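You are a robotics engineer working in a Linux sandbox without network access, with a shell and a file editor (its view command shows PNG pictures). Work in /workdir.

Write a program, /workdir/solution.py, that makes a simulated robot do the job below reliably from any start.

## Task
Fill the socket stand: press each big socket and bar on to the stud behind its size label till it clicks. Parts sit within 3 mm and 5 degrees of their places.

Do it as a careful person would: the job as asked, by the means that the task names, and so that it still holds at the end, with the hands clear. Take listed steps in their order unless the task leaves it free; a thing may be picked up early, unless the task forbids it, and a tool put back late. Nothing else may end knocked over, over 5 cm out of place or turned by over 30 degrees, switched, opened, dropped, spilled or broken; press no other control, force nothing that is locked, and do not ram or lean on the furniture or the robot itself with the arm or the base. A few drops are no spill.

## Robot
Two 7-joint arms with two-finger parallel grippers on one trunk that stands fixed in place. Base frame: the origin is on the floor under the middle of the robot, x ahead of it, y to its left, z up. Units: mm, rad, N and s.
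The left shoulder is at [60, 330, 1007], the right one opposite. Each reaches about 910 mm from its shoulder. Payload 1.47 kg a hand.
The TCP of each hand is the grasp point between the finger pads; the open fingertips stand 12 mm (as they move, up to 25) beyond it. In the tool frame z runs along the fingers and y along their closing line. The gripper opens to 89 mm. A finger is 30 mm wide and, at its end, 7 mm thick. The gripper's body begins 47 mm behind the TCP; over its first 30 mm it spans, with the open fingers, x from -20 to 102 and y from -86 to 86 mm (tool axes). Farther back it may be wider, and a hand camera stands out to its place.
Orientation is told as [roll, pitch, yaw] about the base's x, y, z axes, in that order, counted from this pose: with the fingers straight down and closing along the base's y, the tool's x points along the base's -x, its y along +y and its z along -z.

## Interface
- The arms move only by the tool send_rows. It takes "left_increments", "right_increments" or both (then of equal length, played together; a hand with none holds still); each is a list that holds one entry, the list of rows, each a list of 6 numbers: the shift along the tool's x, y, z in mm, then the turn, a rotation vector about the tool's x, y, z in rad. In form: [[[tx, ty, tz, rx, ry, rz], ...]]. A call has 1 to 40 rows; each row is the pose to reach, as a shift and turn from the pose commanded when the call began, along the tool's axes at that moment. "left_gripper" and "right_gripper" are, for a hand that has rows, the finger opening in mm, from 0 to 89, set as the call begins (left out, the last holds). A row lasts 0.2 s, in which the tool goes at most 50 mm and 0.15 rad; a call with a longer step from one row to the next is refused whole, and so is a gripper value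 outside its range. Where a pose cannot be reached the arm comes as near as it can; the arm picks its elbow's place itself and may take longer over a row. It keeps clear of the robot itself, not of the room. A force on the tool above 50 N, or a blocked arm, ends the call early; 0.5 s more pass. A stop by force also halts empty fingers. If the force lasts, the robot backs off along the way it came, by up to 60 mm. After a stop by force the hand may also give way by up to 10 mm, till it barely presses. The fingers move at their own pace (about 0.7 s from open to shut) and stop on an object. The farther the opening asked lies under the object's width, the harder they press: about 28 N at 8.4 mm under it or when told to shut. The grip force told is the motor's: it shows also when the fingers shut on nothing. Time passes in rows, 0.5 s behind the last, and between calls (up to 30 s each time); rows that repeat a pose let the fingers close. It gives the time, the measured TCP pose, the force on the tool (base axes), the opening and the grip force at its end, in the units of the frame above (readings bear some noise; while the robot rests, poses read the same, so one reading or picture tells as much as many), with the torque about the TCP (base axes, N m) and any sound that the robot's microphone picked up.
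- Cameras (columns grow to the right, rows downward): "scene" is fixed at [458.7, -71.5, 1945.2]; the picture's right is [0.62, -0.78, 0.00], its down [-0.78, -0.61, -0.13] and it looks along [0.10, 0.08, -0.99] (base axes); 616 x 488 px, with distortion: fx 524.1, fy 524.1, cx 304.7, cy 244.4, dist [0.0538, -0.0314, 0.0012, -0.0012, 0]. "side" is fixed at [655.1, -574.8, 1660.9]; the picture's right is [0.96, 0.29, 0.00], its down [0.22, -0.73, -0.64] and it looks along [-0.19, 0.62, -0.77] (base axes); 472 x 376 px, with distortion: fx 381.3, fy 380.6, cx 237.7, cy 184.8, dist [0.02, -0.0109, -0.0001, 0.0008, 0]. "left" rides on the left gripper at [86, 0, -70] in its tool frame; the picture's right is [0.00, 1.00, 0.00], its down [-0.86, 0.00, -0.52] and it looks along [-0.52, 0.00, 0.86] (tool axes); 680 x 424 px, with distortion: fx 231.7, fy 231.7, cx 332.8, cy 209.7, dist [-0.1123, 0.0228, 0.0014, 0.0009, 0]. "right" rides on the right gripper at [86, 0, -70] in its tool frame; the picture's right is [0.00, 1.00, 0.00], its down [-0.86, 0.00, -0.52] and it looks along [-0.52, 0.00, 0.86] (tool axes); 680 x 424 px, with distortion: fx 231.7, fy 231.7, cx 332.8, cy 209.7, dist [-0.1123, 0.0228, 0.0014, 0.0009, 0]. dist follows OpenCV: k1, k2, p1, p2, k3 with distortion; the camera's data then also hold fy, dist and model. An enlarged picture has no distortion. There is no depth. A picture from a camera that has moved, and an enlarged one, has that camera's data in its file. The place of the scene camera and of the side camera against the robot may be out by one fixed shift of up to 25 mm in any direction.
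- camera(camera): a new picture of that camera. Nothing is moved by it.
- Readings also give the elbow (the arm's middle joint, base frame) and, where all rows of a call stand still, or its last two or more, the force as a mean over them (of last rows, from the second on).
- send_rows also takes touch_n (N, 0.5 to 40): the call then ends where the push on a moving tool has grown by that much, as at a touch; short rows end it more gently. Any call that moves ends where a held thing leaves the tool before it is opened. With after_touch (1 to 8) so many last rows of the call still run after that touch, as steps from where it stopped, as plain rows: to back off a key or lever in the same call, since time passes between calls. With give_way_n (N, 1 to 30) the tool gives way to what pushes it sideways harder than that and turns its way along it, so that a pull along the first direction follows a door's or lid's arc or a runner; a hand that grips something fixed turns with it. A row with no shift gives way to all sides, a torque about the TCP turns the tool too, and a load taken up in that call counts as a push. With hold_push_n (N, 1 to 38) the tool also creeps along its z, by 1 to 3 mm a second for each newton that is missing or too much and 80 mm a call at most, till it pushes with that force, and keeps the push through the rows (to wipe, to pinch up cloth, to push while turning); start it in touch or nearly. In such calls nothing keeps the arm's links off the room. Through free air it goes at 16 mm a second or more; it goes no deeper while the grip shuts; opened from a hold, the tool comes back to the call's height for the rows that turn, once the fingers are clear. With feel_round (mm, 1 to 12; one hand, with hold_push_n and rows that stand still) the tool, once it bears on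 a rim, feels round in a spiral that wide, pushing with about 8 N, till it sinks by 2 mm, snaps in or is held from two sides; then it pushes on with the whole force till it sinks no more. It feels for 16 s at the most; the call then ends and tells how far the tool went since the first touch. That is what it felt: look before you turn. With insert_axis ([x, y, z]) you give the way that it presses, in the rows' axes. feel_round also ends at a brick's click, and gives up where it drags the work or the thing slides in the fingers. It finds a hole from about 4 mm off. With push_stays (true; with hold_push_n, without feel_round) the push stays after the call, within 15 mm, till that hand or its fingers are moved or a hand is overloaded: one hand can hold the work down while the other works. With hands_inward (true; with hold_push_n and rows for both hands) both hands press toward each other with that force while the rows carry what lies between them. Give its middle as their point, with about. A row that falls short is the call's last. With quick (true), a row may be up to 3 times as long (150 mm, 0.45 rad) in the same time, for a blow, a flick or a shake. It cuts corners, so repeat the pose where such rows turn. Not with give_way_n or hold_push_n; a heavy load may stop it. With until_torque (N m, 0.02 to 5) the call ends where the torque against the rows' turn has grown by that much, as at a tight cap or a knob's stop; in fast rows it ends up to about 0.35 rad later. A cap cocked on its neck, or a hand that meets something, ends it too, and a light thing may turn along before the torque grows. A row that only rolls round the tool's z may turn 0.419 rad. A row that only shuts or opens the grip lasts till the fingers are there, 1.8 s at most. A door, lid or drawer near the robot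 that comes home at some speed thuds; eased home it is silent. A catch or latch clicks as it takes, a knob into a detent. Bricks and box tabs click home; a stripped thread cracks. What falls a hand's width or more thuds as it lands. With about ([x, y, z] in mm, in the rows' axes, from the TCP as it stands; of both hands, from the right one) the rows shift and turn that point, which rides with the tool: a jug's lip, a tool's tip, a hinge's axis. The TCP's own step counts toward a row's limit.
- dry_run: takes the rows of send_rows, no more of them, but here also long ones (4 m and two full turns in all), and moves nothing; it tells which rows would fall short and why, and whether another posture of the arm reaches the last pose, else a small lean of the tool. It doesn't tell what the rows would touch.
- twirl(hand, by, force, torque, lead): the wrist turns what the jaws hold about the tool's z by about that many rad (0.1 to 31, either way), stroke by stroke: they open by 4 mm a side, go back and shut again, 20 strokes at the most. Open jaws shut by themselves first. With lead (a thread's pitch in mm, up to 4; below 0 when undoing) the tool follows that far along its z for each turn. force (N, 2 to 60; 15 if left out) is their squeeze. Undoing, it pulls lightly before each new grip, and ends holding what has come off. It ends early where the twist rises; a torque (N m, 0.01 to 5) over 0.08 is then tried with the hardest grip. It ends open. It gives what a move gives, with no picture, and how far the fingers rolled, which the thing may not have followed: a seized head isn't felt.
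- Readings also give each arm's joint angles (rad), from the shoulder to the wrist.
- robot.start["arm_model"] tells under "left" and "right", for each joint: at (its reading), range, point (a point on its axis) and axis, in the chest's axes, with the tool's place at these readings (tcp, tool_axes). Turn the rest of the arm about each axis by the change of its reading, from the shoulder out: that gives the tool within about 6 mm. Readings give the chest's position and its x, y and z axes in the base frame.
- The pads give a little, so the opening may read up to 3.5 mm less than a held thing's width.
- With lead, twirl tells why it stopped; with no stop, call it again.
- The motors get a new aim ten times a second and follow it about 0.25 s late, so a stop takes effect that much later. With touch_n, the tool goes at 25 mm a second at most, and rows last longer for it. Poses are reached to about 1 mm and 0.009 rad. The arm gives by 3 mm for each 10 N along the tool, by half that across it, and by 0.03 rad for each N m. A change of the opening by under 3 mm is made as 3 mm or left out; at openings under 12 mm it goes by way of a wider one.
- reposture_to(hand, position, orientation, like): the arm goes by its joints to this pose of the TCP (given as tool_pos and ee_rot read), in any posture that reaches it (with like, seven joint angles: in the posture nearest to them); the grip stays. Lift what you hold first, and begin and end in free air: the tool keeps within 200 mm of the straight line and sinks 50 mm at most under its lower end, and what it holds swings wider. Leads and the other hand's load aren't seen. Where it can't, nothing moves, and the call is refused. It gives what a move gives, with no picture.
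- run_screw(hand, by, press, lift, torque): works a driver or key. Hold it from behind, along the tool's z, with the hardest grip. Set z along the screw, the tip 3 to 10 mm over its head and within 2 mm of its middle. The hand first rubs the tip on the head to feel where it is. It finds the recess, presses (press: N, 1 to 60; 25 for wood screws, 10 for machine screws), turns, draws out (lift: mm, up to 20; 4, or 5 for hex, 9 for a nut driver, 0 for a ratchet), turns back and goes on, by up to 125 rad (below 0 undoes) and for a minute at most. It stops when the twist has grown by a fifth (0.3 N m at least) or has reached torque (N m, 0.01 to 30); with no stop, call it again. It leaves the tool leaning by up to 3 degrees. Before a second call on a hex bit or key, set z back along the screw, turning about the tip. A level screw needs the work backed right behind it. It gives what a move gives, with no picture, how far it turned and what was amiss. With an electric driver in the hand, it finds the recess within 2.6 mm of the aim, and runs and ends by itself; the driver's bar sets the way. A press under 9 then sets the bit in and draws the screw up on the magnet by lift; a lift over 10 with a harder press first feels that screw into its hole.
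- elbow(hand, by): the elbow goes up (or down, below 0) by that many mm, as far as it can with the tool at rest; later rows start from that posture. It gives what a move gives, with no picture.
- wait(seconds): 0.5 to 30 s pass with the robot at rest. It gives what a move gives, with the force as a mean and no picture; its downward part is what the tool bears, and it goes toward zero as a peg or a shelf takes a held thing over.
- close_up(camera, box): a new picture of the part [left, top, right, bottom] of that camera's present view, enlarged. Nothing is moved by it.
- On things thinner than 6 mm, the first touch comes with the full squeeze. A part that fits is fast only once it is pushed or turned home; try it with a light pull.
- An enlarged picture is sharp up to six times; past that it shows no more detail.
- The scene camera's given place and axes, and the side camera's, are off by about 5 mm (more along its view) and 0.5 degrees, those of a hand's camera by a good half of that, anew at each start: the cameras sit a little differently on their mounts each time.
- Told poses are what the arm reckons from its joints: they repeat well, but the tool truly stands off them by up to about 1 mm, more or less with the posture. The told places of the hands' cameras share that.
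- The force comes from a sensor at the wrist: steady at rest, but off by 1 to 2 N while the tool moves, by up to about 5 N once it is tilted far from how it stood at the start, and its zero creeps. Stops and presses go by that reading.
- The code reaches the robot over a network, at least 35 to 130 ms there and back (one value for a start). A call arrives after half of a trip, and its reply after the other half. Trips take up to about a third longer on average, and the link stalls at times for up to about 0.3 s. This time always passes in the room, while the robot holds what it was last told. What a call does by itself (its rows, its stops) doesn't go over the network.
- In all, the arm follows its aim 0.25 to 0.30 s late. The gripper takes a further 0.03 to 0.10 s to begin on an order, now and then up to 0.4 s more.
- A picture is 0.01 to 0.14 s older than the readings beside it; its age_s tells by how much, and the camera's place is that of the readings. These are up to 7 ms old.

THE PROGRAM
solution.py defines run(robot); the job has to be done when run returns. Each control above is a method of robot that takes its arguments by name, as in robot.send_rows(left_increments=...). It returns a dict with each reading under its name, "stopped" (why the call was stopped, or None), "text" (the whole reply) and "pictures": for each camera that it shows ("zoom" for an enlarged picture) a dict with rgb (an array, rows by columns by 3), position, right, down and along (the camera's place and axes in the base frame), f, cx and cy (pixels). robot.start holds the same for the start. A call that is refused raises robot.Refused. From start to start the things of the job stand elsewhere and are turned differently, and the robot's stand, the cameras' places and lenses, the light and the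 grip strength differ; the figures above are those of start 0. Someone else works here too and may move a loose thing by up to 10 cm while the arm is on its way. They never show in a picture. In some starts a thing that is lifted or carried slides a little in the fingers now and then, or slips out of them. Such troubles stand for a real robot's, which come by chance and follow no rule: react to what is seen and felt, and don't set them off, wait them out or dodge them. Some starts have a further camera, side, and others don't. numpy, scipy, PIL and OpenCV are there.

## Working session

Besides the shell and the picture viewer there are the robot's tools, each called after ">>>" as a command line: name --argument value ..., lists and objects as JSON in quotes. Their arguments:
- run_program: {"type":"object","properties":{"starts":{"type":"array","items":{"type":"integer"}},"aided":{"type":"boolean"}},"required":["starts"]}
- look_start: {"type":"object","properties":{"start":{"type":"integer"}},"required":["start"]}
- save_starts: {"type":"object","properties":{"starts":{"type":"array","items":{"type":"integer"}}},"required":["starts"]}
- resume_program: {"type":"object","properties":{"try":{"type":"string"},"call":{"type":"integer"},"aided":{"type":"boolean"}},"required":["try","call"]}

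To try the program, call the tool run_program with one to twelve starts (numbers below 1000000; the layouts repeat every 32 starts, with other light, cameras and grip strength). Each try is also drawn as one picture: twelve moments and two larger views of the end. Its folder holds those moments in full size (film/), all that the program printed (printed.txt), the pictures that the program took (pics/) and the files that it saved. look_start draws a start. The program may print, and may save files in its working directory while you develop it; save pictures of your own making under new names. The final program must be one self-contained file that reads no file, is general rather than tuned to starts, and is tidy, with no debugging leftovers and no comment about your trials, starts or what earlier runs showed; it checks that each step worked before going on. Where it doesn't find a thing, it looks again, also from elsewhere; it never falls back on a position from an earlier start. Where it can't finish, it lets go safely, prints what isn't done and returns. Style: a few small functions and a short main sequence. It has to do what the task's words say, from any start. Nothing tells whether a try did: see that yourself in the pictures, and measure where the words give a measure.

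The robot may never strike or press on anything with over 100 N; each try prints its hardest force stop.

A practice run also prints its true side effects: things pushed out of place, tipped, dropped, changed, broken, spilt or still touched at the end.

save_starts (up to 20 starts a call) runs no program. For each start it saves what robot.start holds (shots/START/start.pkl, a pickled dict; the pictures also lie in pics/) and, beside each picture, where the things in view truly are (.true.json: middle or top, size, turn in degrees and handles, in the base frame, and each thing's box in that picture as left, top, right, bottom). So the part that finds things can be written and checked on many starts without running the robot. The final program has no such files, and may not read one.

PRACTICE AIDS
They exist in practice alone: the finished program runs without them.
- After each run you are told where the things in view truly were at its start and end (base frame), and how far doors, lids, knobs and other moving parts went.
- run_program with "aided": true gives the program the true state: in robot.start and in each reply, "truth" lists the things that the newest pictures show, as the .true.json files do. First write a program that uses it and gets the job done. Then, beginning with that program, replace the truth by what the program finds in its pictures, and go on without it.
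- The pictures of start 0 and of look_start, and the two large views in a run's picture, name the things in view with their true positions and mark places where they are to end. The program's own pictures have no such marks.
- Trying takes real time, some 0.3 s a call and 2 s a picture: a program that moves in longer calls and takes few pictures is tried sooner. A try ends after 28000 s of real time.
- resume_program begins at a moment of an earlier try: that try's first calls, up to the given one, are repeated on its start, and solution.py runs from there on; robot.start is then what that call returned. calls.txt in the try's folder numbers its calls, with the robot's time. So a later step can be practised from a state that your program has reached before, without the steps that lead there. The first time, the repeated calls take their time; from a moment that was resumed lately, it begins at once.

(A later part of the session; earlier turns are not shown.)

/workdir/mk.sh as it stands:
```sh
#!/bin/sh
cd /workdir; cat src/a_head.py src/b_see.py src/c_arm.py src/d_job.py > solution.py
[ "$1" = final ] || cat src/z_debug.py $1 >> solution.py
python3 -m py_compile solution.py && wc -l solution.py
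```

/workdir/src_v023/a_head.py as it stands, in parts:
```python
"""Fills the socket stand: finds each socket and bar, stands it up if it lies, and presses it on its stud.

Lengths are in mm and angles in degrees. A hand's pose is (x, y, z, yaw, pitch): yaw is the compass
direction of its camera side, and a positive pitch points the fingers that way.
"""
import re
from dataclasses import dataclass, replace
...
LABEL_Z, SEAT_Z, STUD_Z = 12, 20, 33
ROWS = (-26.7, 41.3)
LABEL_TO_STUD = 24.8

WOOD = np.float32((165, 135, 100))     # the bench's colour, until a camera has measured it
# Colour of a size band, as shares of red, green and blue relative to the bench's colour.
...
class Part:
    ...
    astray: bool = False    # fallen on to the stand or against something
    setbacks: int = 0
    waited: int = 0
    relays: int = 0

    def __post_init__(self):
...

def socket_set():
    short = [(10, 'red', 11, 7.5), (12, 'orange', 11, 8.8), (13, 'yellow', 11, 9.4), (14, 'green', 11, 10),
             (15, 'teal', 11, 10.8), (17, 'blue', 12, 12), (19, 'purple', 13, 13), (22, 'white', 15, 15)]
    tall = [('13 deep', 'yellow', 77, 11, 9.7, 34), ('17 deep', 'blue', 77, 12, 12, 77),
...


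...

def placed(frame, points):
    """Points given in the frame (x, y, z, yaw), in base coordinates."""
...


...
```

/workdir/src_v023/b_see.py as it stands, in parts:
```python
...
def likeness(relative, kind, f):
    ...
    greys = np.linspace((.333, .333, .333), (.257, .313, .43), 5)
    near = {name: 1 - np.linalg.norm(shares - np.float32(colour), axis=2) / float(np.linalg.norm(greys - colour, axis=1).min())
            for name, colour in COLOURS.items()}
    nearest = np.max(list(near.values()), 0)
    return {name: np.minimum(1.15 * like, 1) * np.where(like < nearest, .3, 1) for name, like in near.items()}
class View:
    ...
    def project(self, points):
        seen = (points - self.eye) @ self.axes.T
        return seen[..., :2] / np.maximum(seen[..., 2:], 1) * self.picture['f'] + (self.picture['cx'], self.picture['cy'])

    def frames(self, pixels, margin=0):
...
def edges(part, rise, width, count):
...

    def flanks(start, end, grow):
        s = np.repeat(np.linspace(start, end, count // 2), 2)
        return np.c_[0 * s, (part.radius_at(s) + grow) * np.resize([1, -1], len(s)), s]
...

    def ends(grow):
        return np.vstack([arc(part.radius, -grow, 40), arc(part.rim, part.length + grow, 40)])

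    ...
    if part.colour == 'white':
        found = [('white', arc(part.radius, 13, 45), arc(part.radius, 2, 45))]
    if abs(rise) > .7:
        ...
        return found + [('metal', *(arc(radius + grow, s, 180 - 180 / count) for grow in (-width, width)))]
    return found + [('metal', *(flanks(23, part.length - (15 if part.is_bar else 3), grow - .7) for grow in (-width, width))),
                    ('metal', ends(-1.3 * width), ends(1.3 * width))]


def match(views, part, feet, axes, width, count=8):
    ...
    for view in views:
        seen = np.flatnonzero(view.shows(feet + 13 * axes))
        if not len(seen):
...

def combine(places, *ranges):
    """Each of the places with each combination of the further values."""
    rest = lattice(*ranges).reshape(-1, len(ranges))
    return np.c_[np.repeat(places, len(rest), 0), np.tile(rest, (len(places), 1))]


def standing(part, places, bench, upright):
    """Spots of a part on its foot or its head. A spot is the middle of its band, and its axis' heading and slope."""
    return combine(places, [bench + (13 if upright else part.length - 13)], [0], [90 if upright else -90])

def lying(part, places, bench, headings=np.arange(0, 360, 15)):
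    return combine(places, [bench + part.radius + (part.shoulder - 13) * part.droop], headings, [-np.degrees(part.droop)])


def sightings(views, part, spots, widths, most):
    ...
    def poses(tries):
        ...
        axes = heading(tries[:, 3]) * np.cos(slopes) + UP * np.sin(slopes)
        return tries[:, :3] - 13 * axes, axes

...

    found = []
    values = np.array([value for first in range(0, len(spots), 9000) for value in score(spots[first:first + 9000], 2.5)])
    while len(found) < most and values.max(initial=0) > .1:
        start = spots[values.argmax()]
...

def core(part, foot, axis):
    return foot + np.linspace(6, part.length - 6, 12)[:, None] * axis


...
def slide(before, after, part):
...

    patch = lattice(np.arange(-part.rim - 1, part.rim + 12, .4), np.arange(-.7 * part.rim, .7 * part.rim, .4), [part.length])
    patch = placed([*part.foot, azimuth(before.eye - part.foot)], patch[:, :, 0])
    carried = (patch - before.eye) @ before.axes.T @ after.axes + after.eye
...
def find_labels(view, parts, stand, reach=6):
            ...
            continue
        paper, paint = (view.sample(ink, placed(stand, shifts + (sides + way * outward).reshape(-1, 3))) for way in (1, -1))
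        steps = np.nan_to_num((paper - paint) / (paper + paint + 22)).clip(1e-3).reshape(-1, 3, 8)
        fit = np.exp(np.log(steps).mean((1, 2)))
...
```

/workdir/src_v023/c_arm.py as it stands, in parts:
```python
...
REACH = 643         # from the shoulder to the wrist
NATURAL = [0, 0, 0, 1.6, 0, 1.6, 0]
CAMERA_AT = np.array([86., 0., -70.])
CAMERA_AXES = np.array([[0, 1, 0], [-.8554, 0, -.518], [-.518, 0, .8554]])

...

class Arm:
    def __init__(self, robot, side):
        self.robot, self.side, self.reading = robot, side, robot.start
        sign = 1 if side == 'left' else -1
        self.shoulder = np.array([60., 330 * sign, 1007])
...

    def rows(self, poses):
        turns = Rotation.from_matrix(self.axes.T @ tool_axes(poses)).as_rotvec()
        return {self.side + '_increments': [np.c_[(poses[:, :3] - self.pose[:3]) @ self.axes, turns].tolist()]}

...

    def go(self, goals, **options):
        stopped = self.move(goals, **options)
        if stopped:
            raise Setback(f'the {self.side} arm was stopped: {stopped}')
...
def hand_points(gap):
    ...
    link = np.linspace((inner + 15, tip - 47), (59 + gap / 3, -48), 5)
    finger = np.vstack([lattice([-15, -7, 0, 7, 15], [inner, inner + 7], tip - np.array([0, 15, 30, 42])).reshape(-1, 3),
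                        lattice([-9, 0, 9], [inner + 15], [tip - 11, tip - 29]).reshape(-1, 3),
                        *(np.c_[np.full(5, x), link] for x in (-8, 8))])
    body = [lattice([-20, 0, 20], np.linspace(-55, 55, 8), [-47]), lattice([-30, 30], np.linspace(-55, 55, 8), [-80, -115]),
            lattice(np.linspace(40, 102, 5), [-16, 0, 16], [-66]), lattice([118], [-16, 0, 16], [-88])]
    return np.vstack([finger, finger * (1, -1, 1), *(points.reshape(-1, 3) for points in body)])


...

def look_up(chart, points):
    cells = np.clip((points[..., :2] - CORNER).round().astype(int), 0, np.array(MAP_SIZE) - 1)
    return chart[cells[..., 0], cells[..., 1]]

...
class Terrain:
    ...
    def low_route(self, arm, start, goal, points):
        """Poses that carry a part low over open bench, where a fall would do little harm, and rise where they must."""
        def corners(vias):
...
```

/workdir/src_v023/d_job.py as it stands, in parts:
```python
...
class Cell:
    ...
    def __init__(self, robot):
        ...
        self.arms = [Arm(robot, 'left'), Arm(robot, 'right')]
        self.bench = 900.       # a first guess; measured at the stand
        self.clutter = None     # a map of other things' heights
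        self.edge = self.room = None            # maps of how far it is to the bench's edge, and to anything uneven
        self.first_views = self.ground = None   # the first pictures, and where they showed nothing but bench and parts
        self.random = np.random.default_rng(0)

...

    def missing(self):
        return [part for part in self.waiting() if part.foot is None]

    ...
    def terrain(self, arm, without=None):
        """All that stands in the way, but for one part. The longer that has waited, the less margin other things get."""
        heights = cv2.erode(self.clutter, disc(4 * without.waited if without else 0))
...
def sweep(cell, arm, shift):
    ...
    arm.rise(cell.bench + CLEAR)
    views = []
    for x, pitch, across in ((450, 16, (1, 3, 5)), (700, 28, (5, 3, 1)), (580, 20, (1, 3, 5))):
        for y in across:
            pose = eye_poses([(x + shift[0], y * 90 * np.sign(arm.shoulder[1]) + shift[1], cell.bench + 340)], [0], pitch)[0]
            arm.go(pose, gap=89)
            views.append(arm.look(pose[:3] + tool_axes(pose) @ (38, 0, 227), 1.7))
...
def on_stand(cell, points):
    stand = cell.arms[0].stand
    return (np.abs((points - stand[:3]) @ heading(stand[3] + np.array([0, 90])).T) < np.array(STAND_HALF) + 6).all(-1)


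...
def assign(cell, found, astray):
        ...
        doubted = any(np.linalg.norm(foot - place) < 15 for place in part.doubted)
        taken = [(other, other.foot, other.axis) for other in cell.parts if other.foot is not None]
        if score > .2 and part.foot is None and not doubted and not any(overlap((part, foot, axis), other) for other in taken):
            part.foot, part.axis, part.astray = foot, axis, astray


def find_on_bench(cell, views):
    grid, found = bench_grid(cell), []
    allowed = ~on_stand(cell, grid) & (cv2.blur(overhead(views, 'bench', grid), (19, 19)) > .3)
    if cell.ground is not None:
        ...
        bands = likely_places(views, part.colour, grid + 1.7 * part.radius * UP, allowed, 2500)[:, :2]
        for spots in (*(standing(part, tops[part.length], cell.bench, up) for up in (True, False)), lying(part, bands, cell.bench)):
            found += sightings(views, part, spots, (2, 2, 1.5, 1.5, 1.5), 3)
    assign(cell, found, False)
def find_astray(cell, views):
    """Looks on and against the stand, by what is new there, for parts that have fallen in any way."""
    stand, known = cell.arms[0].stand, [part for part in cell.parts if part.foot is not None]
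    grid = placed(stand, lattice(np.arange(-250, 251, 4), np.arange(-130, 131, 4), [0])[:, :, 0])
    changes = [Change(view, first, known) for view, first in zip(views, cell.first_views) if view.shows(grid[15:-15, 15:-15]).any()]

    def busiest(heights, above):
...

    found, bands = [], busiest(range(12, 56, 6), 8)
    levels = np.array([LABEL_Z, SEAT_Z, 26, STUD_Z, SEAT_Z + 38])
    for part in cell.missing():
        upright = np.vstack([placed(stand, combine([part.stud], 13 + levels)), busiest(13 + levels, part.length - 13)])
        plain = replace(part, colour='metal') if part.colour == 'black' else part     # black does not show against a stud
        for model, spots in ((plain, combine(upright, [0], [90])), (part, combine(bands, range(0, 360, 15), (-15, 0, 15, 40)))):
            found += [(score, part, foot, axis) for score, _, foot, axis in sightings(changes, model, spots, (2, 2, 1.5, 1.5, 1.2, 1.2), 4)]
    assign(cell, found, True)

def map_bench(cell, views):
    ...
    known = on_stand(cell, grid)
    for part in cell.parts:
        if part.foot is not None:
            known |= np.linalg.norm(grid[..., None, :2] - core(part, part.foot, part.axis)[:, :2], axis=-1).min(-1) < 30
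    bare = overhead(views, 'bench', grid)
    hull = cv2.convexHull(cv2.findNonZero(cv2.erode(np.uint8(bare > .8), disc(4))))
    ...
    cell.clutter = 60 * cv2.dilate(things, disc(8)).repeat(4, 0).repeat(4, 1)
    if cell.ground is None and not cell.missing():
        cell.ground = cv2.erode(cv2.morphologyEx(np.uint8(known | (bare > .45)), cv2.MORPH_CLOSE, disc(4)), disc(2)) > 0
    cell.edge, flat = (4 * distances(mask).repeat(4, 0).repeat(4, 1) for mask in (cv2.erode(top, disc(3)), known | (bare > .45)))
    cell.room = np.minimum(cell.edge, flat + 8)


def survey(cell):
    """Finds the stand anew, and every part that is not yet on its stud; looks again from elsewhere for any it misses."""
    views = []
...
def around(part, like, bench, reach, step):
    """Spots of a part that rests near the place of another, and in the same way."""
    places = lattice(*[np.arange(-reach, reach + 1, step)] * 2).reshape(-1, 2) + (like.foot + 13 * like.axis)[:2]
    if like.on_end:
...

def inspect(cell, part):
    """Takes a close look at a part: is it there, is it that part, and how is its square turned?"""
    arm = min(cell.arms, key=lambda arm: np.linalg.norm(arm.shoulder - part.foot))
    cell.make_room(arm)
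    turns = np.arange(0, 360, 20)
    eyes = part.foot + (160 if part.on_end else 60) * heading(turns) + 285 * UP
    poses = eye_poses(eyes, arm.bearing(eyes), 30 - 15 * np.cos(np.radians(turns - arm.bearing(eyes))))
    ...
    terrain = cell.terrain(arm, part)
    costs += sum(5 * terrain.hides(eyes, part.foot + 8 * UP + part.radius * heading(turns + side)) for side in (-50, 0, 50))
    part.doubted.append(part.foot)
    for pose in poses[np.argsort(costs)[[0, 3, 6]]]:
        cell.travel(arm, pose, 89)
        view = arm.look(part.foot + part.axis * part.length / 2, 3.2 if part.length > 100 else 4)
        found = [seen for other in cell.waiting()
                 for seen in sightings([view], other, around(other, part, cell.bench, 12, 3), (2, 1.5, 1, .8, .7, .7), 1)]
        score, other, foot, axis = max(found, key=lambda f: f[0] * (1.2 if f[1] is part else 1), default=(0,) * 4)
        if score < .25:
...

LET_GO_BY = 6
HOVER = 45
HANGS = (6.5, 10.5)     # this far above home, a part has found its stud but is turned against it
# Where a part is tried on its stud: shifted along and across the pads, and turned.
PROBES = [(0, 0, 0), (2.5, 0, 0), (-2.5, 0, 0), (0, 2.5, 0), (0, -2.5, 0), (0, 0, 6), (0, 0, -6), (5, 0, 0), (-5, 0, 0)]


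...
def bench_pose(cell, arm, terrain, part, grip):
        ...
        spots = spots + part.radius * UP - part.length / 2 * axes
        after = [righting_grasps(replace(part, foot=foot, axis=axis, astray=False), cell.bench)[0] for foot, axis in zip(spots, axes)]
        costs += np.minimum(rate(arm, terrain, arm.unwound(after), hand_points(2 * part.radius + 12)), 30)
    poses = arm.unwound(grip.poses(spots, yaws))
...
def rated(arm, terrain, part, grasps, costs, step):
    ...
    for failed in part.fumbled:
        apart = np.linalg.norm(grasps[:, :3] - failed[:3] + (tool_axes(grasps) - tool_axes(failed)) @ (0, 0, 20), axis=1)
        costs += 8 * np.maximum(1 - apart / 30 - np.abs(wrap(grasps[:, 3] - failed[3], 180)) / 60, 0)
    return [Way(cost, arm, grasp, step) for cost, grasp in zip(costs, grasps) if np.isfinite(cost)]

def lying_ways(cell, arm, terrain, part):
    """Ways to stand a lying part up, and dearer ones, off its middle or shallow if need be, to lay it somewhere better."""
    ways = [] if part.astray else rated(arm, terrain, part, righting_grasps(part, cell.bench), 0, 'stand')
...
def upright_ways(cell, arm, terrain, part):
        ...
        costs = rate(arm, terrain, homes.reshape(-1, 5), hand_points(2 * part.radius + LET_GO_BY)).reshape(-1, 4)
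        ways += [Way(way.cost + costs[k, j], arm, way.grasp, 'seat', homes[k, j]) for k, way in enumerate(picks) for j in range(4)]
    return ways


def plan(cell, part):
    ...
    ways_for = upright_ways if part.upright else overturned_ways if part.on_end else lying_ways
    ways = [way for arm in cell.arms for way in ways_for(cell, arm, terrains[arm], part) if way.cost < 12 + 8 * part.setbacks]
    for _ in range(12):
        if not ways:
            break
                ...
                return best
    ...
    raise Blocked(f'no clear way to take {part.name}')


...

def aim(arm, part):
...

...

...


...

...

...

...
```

```bash
cd /workdir && python3 - <<'EOF'
def edit(path, *pairs):
    s=open(path).read()
    for old,new in pairs:
        assert s.count(old)==1,(path,old,s.count(old))
        s=s.replace(old,new)
    open(path,'w').write(s)

edit('src/a_head.py',
('''"""Fills the socket stand: finds each socket and bar, stands it up if it lies, and presses it on its stud.

Lengths''','''"""Fills the socket stand: finds each socket and bar, stands it up if it lies, and presses it on its stud.

The stand is found by its labels and the parts by their coloured size bands, all with the hands' cameras.
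After any setback the hands let go and the whole bench is looked over anew. The main sequence is at the end.

Lengths'''),
('''ROWS = (-26.7, 41.3)
LABEL_TO_STUD = 24.8
''','''ROWS = (-26.7, 41.3)
LABEL_TO_STUD = 24.8
BAND = 13       # from a part's foot to the middle of its size band
'''),
('''    setbacks: int = 0
    waited: int = 0
    relays: int = 0
''','''    setbacks: int = 0
    waited: int = 0         # how often there was no clear way to take it
    relays: int = 0         # how often in a row it was only moved to another place
'''),
('''def socket_set():
''','''def socket_set():
    """The parts, in the order of their labels on the stand."""
'''),
('''def placed(frame, points):''','''def combine(places, *ranges):
    """Each of the places with each combination of the further values."""
    rest = lattice(*ranges).reshape(-1, len(ranges))
    return np.c_[np.repeat(places, len(rest), 0), np.tile(rest, (len(places), 1))]


def placed(frame, points):'''),
)

edit('src/b_see.py',
('''def combine(places, *ranges):
    """Each of the places with each combination of the further values."""
    rest = lattice(*ranges).reshape(-1, len(ranges))
    return np.c_[np.repeat(places, len(rest), 0), np.tile(rest, (len(places), 1))]


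''',''),
('''    near = {name: 1 - np.linalg.norm(shares - np.float32(colour), axis=2) / float(np.linalg.norm(greys - colour, axis=1).min())
            for name, colour in COLOURS.items()}
''','''    vivid = {name: float(np.linalg.norm(greys - colour, axis=1).min()) for name, colour in COLOURS.items()}
    near = {name: 1 - np.linalg.norm(shares - np.float32(COLOURS[name]), axis=2) / vivid[name] for name in COLOURS}
'''),
('''        seen = (points - self.eye) @ self.axes.T
        return seen[..., :2] / np.maximum(seen[..., 2:], 1) * self.picture['f'] + (self.picture['cx'], self.picture['cy'])
''','''        seen, lens = (points - self.eye) @ self.axes.T, self.picture
        return seen[..., :2] / np.maximum(seen[..., 2:], 1) * lens['f'] + (lens['cx'], lens['cy'])
'''),
('''    def flanks(start, end, grow):
''','''    def flanks(start, end, grow):
'''),
('''    def ends(grow):
''','''    def shaft(grow):
        return flanks(23, part.length - (15 if part.is_bar else 3), grow - .7)

    def ends(grow):
'''),
("arc(part.radius, 13, 45)","arc(part.radius, BAND, 45)"),
('''    return found + [('metal', *(flanks(23, part.length - (15 if part.is_bar else 3), grow - .7) for grow in (-width, width))),
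                    ('metal', ends(-1.3 * width), ends(1.3 * width))]
''','''    return found + [('metal', shaft(-width), shaft(width)), ('metal', ends(-1.3 * width), ends(1.3 * width))]
'''),
("view.shows(feet + 13 * axes)","view.shows(feet + BAND * axes)"),
("[bench + (13 if upright else part.length - 13)]","[bench + (BAND if upright else part.length - BAND)]"),
('''    return combine(places, [bench + part.radius + (part.shoulder - 13) * part.droop], headings, [-np.degrees(part.droop)])
''','''    """Spots of a part that lies flat."""
    height = bench + part.radius + (part.shoulder - BAND) * part.droop
    return combine(places, [height], headings, [-np.degrees(part.droop)])
'''),
("return tries[:, :3] - 13 * axes, axes","return tries[:, :3] - BAND * axes, axes"),
('''    found = []
    values = np.array([value for first in range(0, len(spots), 9000) for value in score(spots[first:first + 9000], 2.5)])
''','''    found, batches = [], [spots[first:first + 9000] for first in range(0, len(spots), 9000)]
    values = np.array([value for batch in batches for value in score(batch, 2.5)])
'''),
('''def core(part, foot, axis):
''','''def core(part, foot, axis):
    """Points along a part's axis."""
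'''),
('''    patch = lattice(np.arange(-part.rim - 1, part.rim + 12, .4), np.arange(-.7 * part.rim, .7 * part.rim, .4), [part.length])
''','''    rim = part.rim
    patch = lattice(np.arange(-rim - 1, rim + 12, .4), np.arange(-.7 * rim, .7 * rim, .4), [part.length])
'''),
('''        paper, paint = (view.sample(ink, placed(stand, shifts + (sides + way * outward).reshape(-1, 3))) for way in (1, -1))
''','''        paper, paint = (view.sample(ink, placed(stand, shifts + points.reshape(-1, 3)))
                        for points in (sides + outward, sides - outward))
'''),
)

edit('src/c_arm.py',
('''NATURAL = [0, 0, 0, 1.6, 0, 1.6, 0]
CAMERA_AT = np.array([86., 0., -70.])
''','''NATURAL = [0, 0, 0, 1.6, 0, 1.6, 0]     # joint angles with the elbow up
CAMERA_AT = np.array([86., 0., -70.])   # in the tool's axes
'''),
('''class Arm:
''','''class Arm:
    """One arm with its hand and camera; pose is where it was last told to be."""

'''),
('''    def rows(self, poses):
''','''    def rows(self, poses):
        """The poses as the robot takes them: shifts and turns in the tool's present axes."""
'''),
('''    def go(self, goals, **options):
''','''    def go(self, goals, **options):
        """A move that has to get there."""
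'''),
('''    finger = np.vstack([lattice([-15, -7, 0, 7, 15], [inner, inner + 7], tip - np.array([0, 15, 30, 42])).reshape(-1, 3),
                        lattice([-9, 0, 9], [inner + 15], [tip - 11, tip - 29]).reshape(-1, 3),
                        *(np.c_[np.full(5, x), link] for x in (-8, 8))])
    body = [lattice([-20, 0, 20], np.linspace(-55, 55, 8), [-47]), lattice([-30, 30], np.linspace(-55, 55, 8), [-80, -115]),
            lattice(np.linspace(40, 102, 5), [-16, 0, 16], [-66]), lattice([118], [-16, 0, 16], [-88])]
    return np.vstack([finger, finger * (1, -1, 1), *(points.reshape(-1, 3) for points in body)])
''','''    finger = [lattice([-15, -7, 0, 7, 15], [inner, inner + 7], tip - np.array([0, 15, 30, 42])),
              lattice([-9, 0, 9], [inner + 15], [tip - 11, tip - 29]), *(np.c_[np.full(5, x), link] for x in (-8, 8))]
    body = [lattice(sides, np.linspace(-55, 55, 8), heights) for sides, heights in
            (((-20, 0, 20), [-47]), ((-24, 24), [-58]), ((-27, 27), [-69]), ((-30, 30), (-80, -97, -115)))]
    camera = [lattice(np.linspace(40, 102, 5), [-16, 0, 16], [-66]), lattice([118], [-16, 0, 16], [-88])]
    other = [points * (1, -1, 1) for points in finger]
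    return np.vstack([points.reshape(-1, 3) for points in finger + other + body + camera])
'''),
('''def look_up(chart, points):
''','''def look_up(chart, points):
    """A map's values under the points."""
'''),
('''        """Poses that carry a part low over open bench, where a fall would do little harm, and rise where they must."""''',
 '''        """Poses that carry a part over open bench and away from its edge, rising only to clear what is below."""'''),
)

edit('src/d_job.py',
('''        self.bench = 900.       # a first guess; measured at the stand
        self.clutter = None     # a map of other things' heights
        self.edge = self.room = None            # maps of how far it is to the bench's edge, and to anything uneven
        self.first_views = self.ground = None   # the first pictures, and where they showed nothing but bench and parts
''','''        self.bench = 900.           # a first guess of its height; measured at the stand
        self.clutter = None         # a map of other things' heights
        self.edge = None            # a map of how far it is to the bench's edge
        self.room = None            # a map of how far it is to that, or to anything uneven
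        self.first_views = None     # the first pictures of the bench
        self.ground = None          # where those showed nothing but bench and parts
'''),
('''"""All that stands in the way, but for one part. The longer that has waited, the less margin other things get."""''',
 '''"""All that stands in the way, but for one part. The longer that has waited, the less margin clutter gets."""'''),
('''    views = []
    for x, pitch, across in ((450, 16, (1, 3, 5)), (700, 28, (5, 3, 1)), (580, 20, (1, 3, 5))):
        for y in across:
            pose = eye_poses([(x + shift[0], y * 90 * np.sign(arm.shoulder[1]) + shift[1], cell.bench + 340)], [0], pitch)[0]
''','''    views, side = [], np.sign(arm.shoulder[1])
    for x, pitch, across in ((450, 16, (90, 270, 450)), (700, 28, (450, 270, 90)), (580, 20, (90, 270, 450))):
        for y in across:
            pose = eye_poses([(x + shift[0], y * side + shift[1], cell.bench + 340)], [0], pitch)[0]
'''),
('''    return (np.abs((points - stand[:3]) @ heading(stand[3] + np.array([0, 90])).T) < np.array(STAND_HALF) + 6).all(-1)
''','''    within = (points - stand[:3]) @ heading(stand[3] + np.array([0, 90])).T
    return (np.abs(within) < np.array(STAND_HALF) + 6).all(-1)
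'''),
('''        taken = [(other, other.foot, other.axis) for other in cell.parts if other.foot is not None]
        if score > .2 and part.foot is None and not doubted and not any(overlap((part, foot, axis), other) for other in taken):
''','''        taken = any(overlap((part, foot, axis), (other, other.foot, other.axis)) for other in cell.known())
        if score > .2 and part.foot is None and not doubted and not taken:
'''),
('''    def missing(self):
''','''    def known(self):
        return [part for part in self.parts if part.foot is not None]

    def missing(self):
'''),
('''def find_on_bench(cell, views):
''','''def find_on_bench(cell, views):
    """Looks for the missing parts standing or lying on the open bench."""
'''),
('''        for spots in (*(standing(part, tops[part.length], cell.bench, up) for up in (True, False)), lying(part, bands, cell.bench)):
''','''        on_end = [standing(part, tops[part.length], cell.bench, upright) for upright in (True, False)]
        for spots in (*on_end, lying(part, bands, cell.bench)):
'''),
('''    stand, known = cell.arms[0].stand, [part for part in cell.parts if part.foot is not None]
''','''    stand = cell.arms[0].stand
'''),
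('''    changes = [Change(view, first, known) for view, first in zip(views, cell.first_views) if view.shows(grid[15:-15, 15:-15]).any()]
''','''    changes = [Change(view, first, cell.known()) for view, first in zip(views, cell.first_views)
               if view.shows(grid[15:-15, 15:-15]).any()]
'''),
('''    found, bands = [], busiest(range(12, 56, 6), 8)
    levels = np.array([LABEL_Z, SEAT_Z, 26, STUD_Z, SEAT_Z + 38])
    for part in cell.missing():
        upright = np.vstack([placed(stand, combine([part.stud], 13 + levels)), busiest(13 + levels, part.length - 13)])
        plain = replace(part, colour='metal') if part.colour == 'black' else part     # black does not show against a stud
        for model, spots in ((plain, combine(upright, [0], [90])), (part, combine(bands, range(0, 360, 15), (-15, 0, 15, 40)))):
            found += [(score, part, foot, axis) for score, _, foot, axis in sightings(changes, model, spots, (2, 2, 1.5, 1.5, 1.2, 1.2), 4)]
''','''    found, fallen = [], combine(busiest(range(12, 56, 6), 8), range(0, 360, 15), (-15, 0, 15, 40))
    levels = BAND + np.array([LABEL_Z, SEAT_Z, 26, STUD_Z, SEAT_Z + 38])
    for part in cell.missing():
        upright = np.vstack([placed(stand, combine([part.stud], levels)), busiest(levels, part.length - BAND)])
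        plain = replace(part, colour='metal') if part.colour == 'black' else part   # black is lost against a stud
        for model, spots in ((plain, combine(upright, [0], [90])), (part, fallen)):
            seen = sightings(changes, model, spots, (2, 2, 1.5, 1.5, 1.2, 1.2), 4)
            found += [(score, part, foot, axis) for score, _, foot, axis in seen]
'''),
('''    for part in cell.parts:
        if part.foot is not None:
            known |= np.linalg.norm(grid[..., None, :2] - core(part, part.foot, part.axis)[:, :2], axis=-1).min(-1) < 30
''','''    for part in cell.known():
        known |= np.linalg.norm(grid[..., None, :2] - core(part, part.foot, part.axis)[:, :2], axis=-1).min(-1) < 30
'''),
('''    if cell.ground is None and not cell.missing():
        cell.ground = cv2.erode(cv2.morphologyEx(np.uint8(known | (bare > .45)), cv2.MORPH_CLOSE, disc(4)), disc(2)) > 0
    cell.edge, flat = (4 * distances(mask).repeat(4, 0).repeat(4, 1) for mask in (cv2.erode(top, disc(3)), known | (bare > .45)))
    cell.room = np.minimum(cell.edge, flat + 8)
''','''    flat = np.uint8(known | (bare > .45))
    cell.edge = 4 * distances(cv2.erode(top, disc(3))).repeat(4, 0).repeat(4, 1)
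    cell.room = np.minimum(cell.edge, 4 * distances(flat).repeat(4, 0).repeat(4, 1) + 8)
    if cell.ground is None and not cell.missing():
        cell.ground = cv2.erode(cv2.morphologyEx(flat, cv2.MORPH_CLOSE, disc(4)), disc(2)) > 0
'''),
('''"""Finds the stand anew, and every part that is not yet on its stud; looks again from elsewhere for any it misses."""''',
 '''"""Finds the stand anew, and every part that is not yet on it; looks again from elsewhere for any it misses."""'''),
("+ (like.foot + 13 * like.axis)[:2]","+ (like.foot + BAND * like.axis)[:2]"),
('''def inspect(cell, part):
    """Takes a close look at a part: is it there, is it that part, and how is its square turned?"""
    arm = min(cell.arms, key=lambda arm: np.linalg.norm(arm.shoulder - part.foot))
    cell.make_room(arm)
    turns = np.arange(0, 360, 20)
''','''def viewpoints(cell, arm, part):
    """Three poses for a close look at a part, the best first."""
    turns = np.arange(0, 360, 20)
'''),
('''    costs += sum(5 * terrain.hides(eyes, part.foot + 8 * UP + part.radius * heading(turns + side)) for side in (-50, 0, 50))
    part.doubted.append(part.foot)
    for pose in poses[np.argsort(costs)[[0, 3, 6]]]:
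''','''    for side in (-50, 0, 50):
        costs += 5 * terrain.hides(eyes, part.foot + 8 * UP + part.radius * heading(turns + side))
    return poses[np.argsort(costs)[[0, 3, 6]]]


def inspect(cell, part):
    """Takes a close look at a part: is it there, and how is its square turned? Gives the part that it proves to be."""
    arm = min(cell.arms, key=lambda arm: np.linalg.norm(arm.shoulder - part.foot))
    cell.make_room(arm)
    part.doubted.append(part.foot)
    for pose in viewpoints(cell, arm, part):
'''),
('''        found = [seen for other in cell.waiting()
                 for seen in sightings([view], other, around(other, part, cell.bench, 12, 3), (2, 1.5, 1, .8, .7, .7), 1)]
''','''        found = [seen for other in cell.waiting() for seen in
                 sightings([view], other, around(other, part, cell.bench, 12, 3), (2, 1.5, 1, .8, .7, .7), 1)]
'''),
('''LET_GO_BY = 6
HOVER = 45
HANGS = (6.5, 10.5)     # this far above home, a part has found its stud but is turned against it
# Where a part is tried on its stud: shifted along and across the pads, and turned.
PROBES = [(0, 0, 0), (2.5, 0, 0), (-2.5, 0, 0), (0, 2.5, 0), (0, -2.5, 0), (0, 0, 6), (0, 0, -6), (5, 0, 0), (-5, 0, 0)]
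''','''LET_GO_BY = 6       # how far the fingers open among the parts on the stand
HOVER = 45          # how far over a grasp the hand comes and goes
'''),
('''# ---------------------------------------------------------------- handling
''','''# ---------------------------------------------------------------- handling

HANGS = (6.5, 10.5)     # this far above home, a part has found its stud but is turned against it
# Where a part is tried on its stud: shifted along and across the pads, and turned.
PROBES = [(0, 0, 0), (2.5, 0, 0), (-2.5, 0, 0), (0, 2.5, 0), (0, -2.5, 0), (0, 0, 6), (0, 0, -6), (5, 0, 0), (-5, 0, 0)]

'''),
('''        after = [righting_grasps(replace(part, foot=foot, axis=axis, astray=False), cell.bench)[0] for foot, axis in zip(spots, axes)]
''','''        after = [righting_grasps(replace(part, foot=foot, axis=axis), cell.bench)[0] for foot, axis in zip(spots, axes)]
'''),
('''        apart = np.linalg.norm(grasps[:, :3] - failed[:3] + (tool_axes(grasps) - tool_axes(failed)) @ (0, 0, 20), axis=1)
        costs += 8 * np.maximum(1 - apart / 30 - np.abs(wrap(grasps[:, 3] - failed[3], 180)) / 60, 0)
''','''        apart = grasps[:, :3] - failed[:3] + (tool_axes(grasps) - tool_axes(failed)) @ (0, 0, 20)
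        unlike = np.linalg.norm(apart, axis=1) / 30 + np.abs(wrap(grasps[:, 3] - failed[3], 180)) / 60
        costs += 8 * np.maximum(1 - unlike, 0)
'''),
('''"""Ways to stand a lying part up, and dearer ones, off its middle or shallow if need be, to lay it somewhere better."""''',
 '''"""Ways to stand a lying part up, and dearer ones, off its middle or shallow if need be, to lay it elsewhere."""'''),
('''        ways += [Way(way.cost + costs[k, j], arm, way.grasp, 'seat', homes[k, j]) for k, way in enumerate(picks) for j in range(4)]
''','''        ways += [Way(way.cost + costs[k, j], arm, way.grasp, 'seat', homes[k, j])
                 for k, way in enumerate(picks) for j in range(4)]
'''),
('''    ways = [way for arm in cell.arms for way in ways_for(cell, arm, terrains[arm], part) if way.cost < 12 + 8 * part.setbacks]
''','''    ways = [way for arm in cell.arms for way in ways_for(cell, arm, terrains[arm], part)
            if way.cost < 12 + 8 * part.setbacks]
'''),
('''        ways = [way for way in ways if (way.arm, way.step) != (arm, best.step) or np.abs(way.grasp - best.grasp)[3:].max() > 8]
''','''        ways = [way for way in ways
                if (way.arm, way.step) != (arm, best.step) or np.abs(way.grasp - best.grasp)[3:].max() > 8]
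'''),
('''def set_down(cell, arm, part, grip, goal):
''','''def set_down(cell, arm, part, grip, goal):
    """Carries a part to a place on the bench and lets go once it touches."""
'''),
('''def relax(arm):
''','''def relax(arm):
    """Takes the push off."""
'''),
('''def seat(cell, arm, part, grip, home):
''','''def seat(cell, arm, part, grip, home):
    """Carries a part over its stud, checks the grip and the stud's place there, and presses it on till it clicks."""
'''),
('''    try:
        (seat if way.step == 'seat' else set_down)(cell, way.arm, part, grip.levelled(way.step != 'lay'), way.goal)
''','''    place = seat if way.step == 'seat' else set_down
    try:
        place(cell, way.arm, part, grip.levelled(way.step != 'lay'), way.goal)
'''),
('''def let_all_go(cell):
''','''# ---------------------------------------------------------------- the job

def let_all_go(cell):
    """Sets down whatever is still held, opens the hands and takes them clear."""
'''),
('''def fill(cell):
    """Works through the parts that are known, small ones first, until a setback calls for a new look at the bench."""
    while known := [part for part in cell.waiting() if part.foot is not None and part.setbacks < 12 and part.relays < 6]:
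        part = min(known, key=lambda part: part.length // 50 + .3 * (part.setbacks + part.waited) - 4 * part.astray - .1 * part.upright)
''','''def turn_of(part):
    """Parts that have fallen on the stand come first, then the short ones; those that give trouble come later."""
    return part.length // 50 + .3 * (part.setbacks + part.waited) - 4 * part.astray - .1 * part.upright


def fill(cell):
    """Works through the parts whose places are known, until a setback calls for a new look at the bench."""
    while due := [part for part in cell.known() if not part.seated and part.setbacks < 12 and part.relays < 6]:
        part = min(due, key=turn_of)
'''),
('''            except (Setback, robot.Refused) as trouble:
''','''            except Exception as trouble:
'''),
)
s=open('src/z_debug.py').read()
s=s.replace("def print(*a): _p('!!',*a);","def print(*a):\n    if isinstance(a[0],Exception) and not isinstance(a[0],Setback): _p(_tb.format_exc()); _said.append('ODD '+repr(a[0])[:150])\n    _p('!!',*a);")
open('src/z_debug.py','w').write(s)
EOF
awk 'length>120{print FILENAME":"FNR": "$0}' src/[a-d]*.py; ./mk.sh; python3 tmp/plan32.py 7 12 6 17 | cut -c1-200; python3 tmp/glob3.py 28 17
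```

```text
1520 solution.py
7 22 17s lay-180 14, up60 14, B:13 deep, lay-180 17 deep, up60 17 deep, lay0 bar 75, up-30 bar 75, relay 13 deep 
12 21 15s 13@20, lay0 10, up-30 10, lay-90 14, up-30 14, 14@20, up-30 19, B:13 deep, 21 deep@20, 24 deep@20, relay 13 deep, 13 deep@20 
6 18 14s up60 14, lay0 19, up-30 19, B:13 deep, bar 75@20, B:13 deep, bar 125@20, 13 deep@30 
17 18 13s 17@20, 13 deep@20, up-30 24 deep, up60 bar 75, B:bar 125, relay bar 125, bar 125@20 
28 bar 75 t0 z59 11s OK 0.69 [ 0  1 -1] t0 h0 | 0.39 [-22  -9 -13] t0 h0
17 bar 75 t80 z17 14s OK 0.58 [ 1  0 -2] t83 h-176 | 0.33 [  4  -4 -10] t97 h172
```

```bash
cd /workdir && (python3 tmp/plan32.py $(seq 0 2 31) > tmp/o1 2>&1 &  python3 tmp/plan32.py $(seq 1 2 31) > tmp/o2 2>&1; wait); cat tmp/o1 tmp/o2 | sort -n | grep -E "B:|LEFT|relay|Error" | cut -c1-220
```

```text
6 18 14s up60 14, lay0 19, up-30 19, B:13 deep, bar 75@20, B:13 deep, bar 125@20, 13 deep@30 
7 22 19s lay-180 14, up60 14, B:13 deep, lay-180 17 deep, up60 17 deep, lay0 bar 75, up-30 bar 75, relay 13 deep 
9 20 17s 13@20, up-30 10, up-30 17, relay 13 deep, 24 deep@20, lay0 bar 75, up-30 bar 75, bar 75@20, bar 125@20 
12 21 17s 13@20, lay0 10, up-30 10, lay-90 14, up-30 14, 14@20, up-30 19, B:13 deep, 21 deep@20, 24 deep@20, relay 13 deep, 13 deep@20 
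17 18 14s 17@20, 13 deep@20, up-30 24 deep, up60 bar 75, B:bar 125, relay bar 125, bar 125@20 
20 19 16s B:15, up60 22, lay-90 15, up-30 15, 13 deep@30, 24 deep@20, up-30 19 deep 
```

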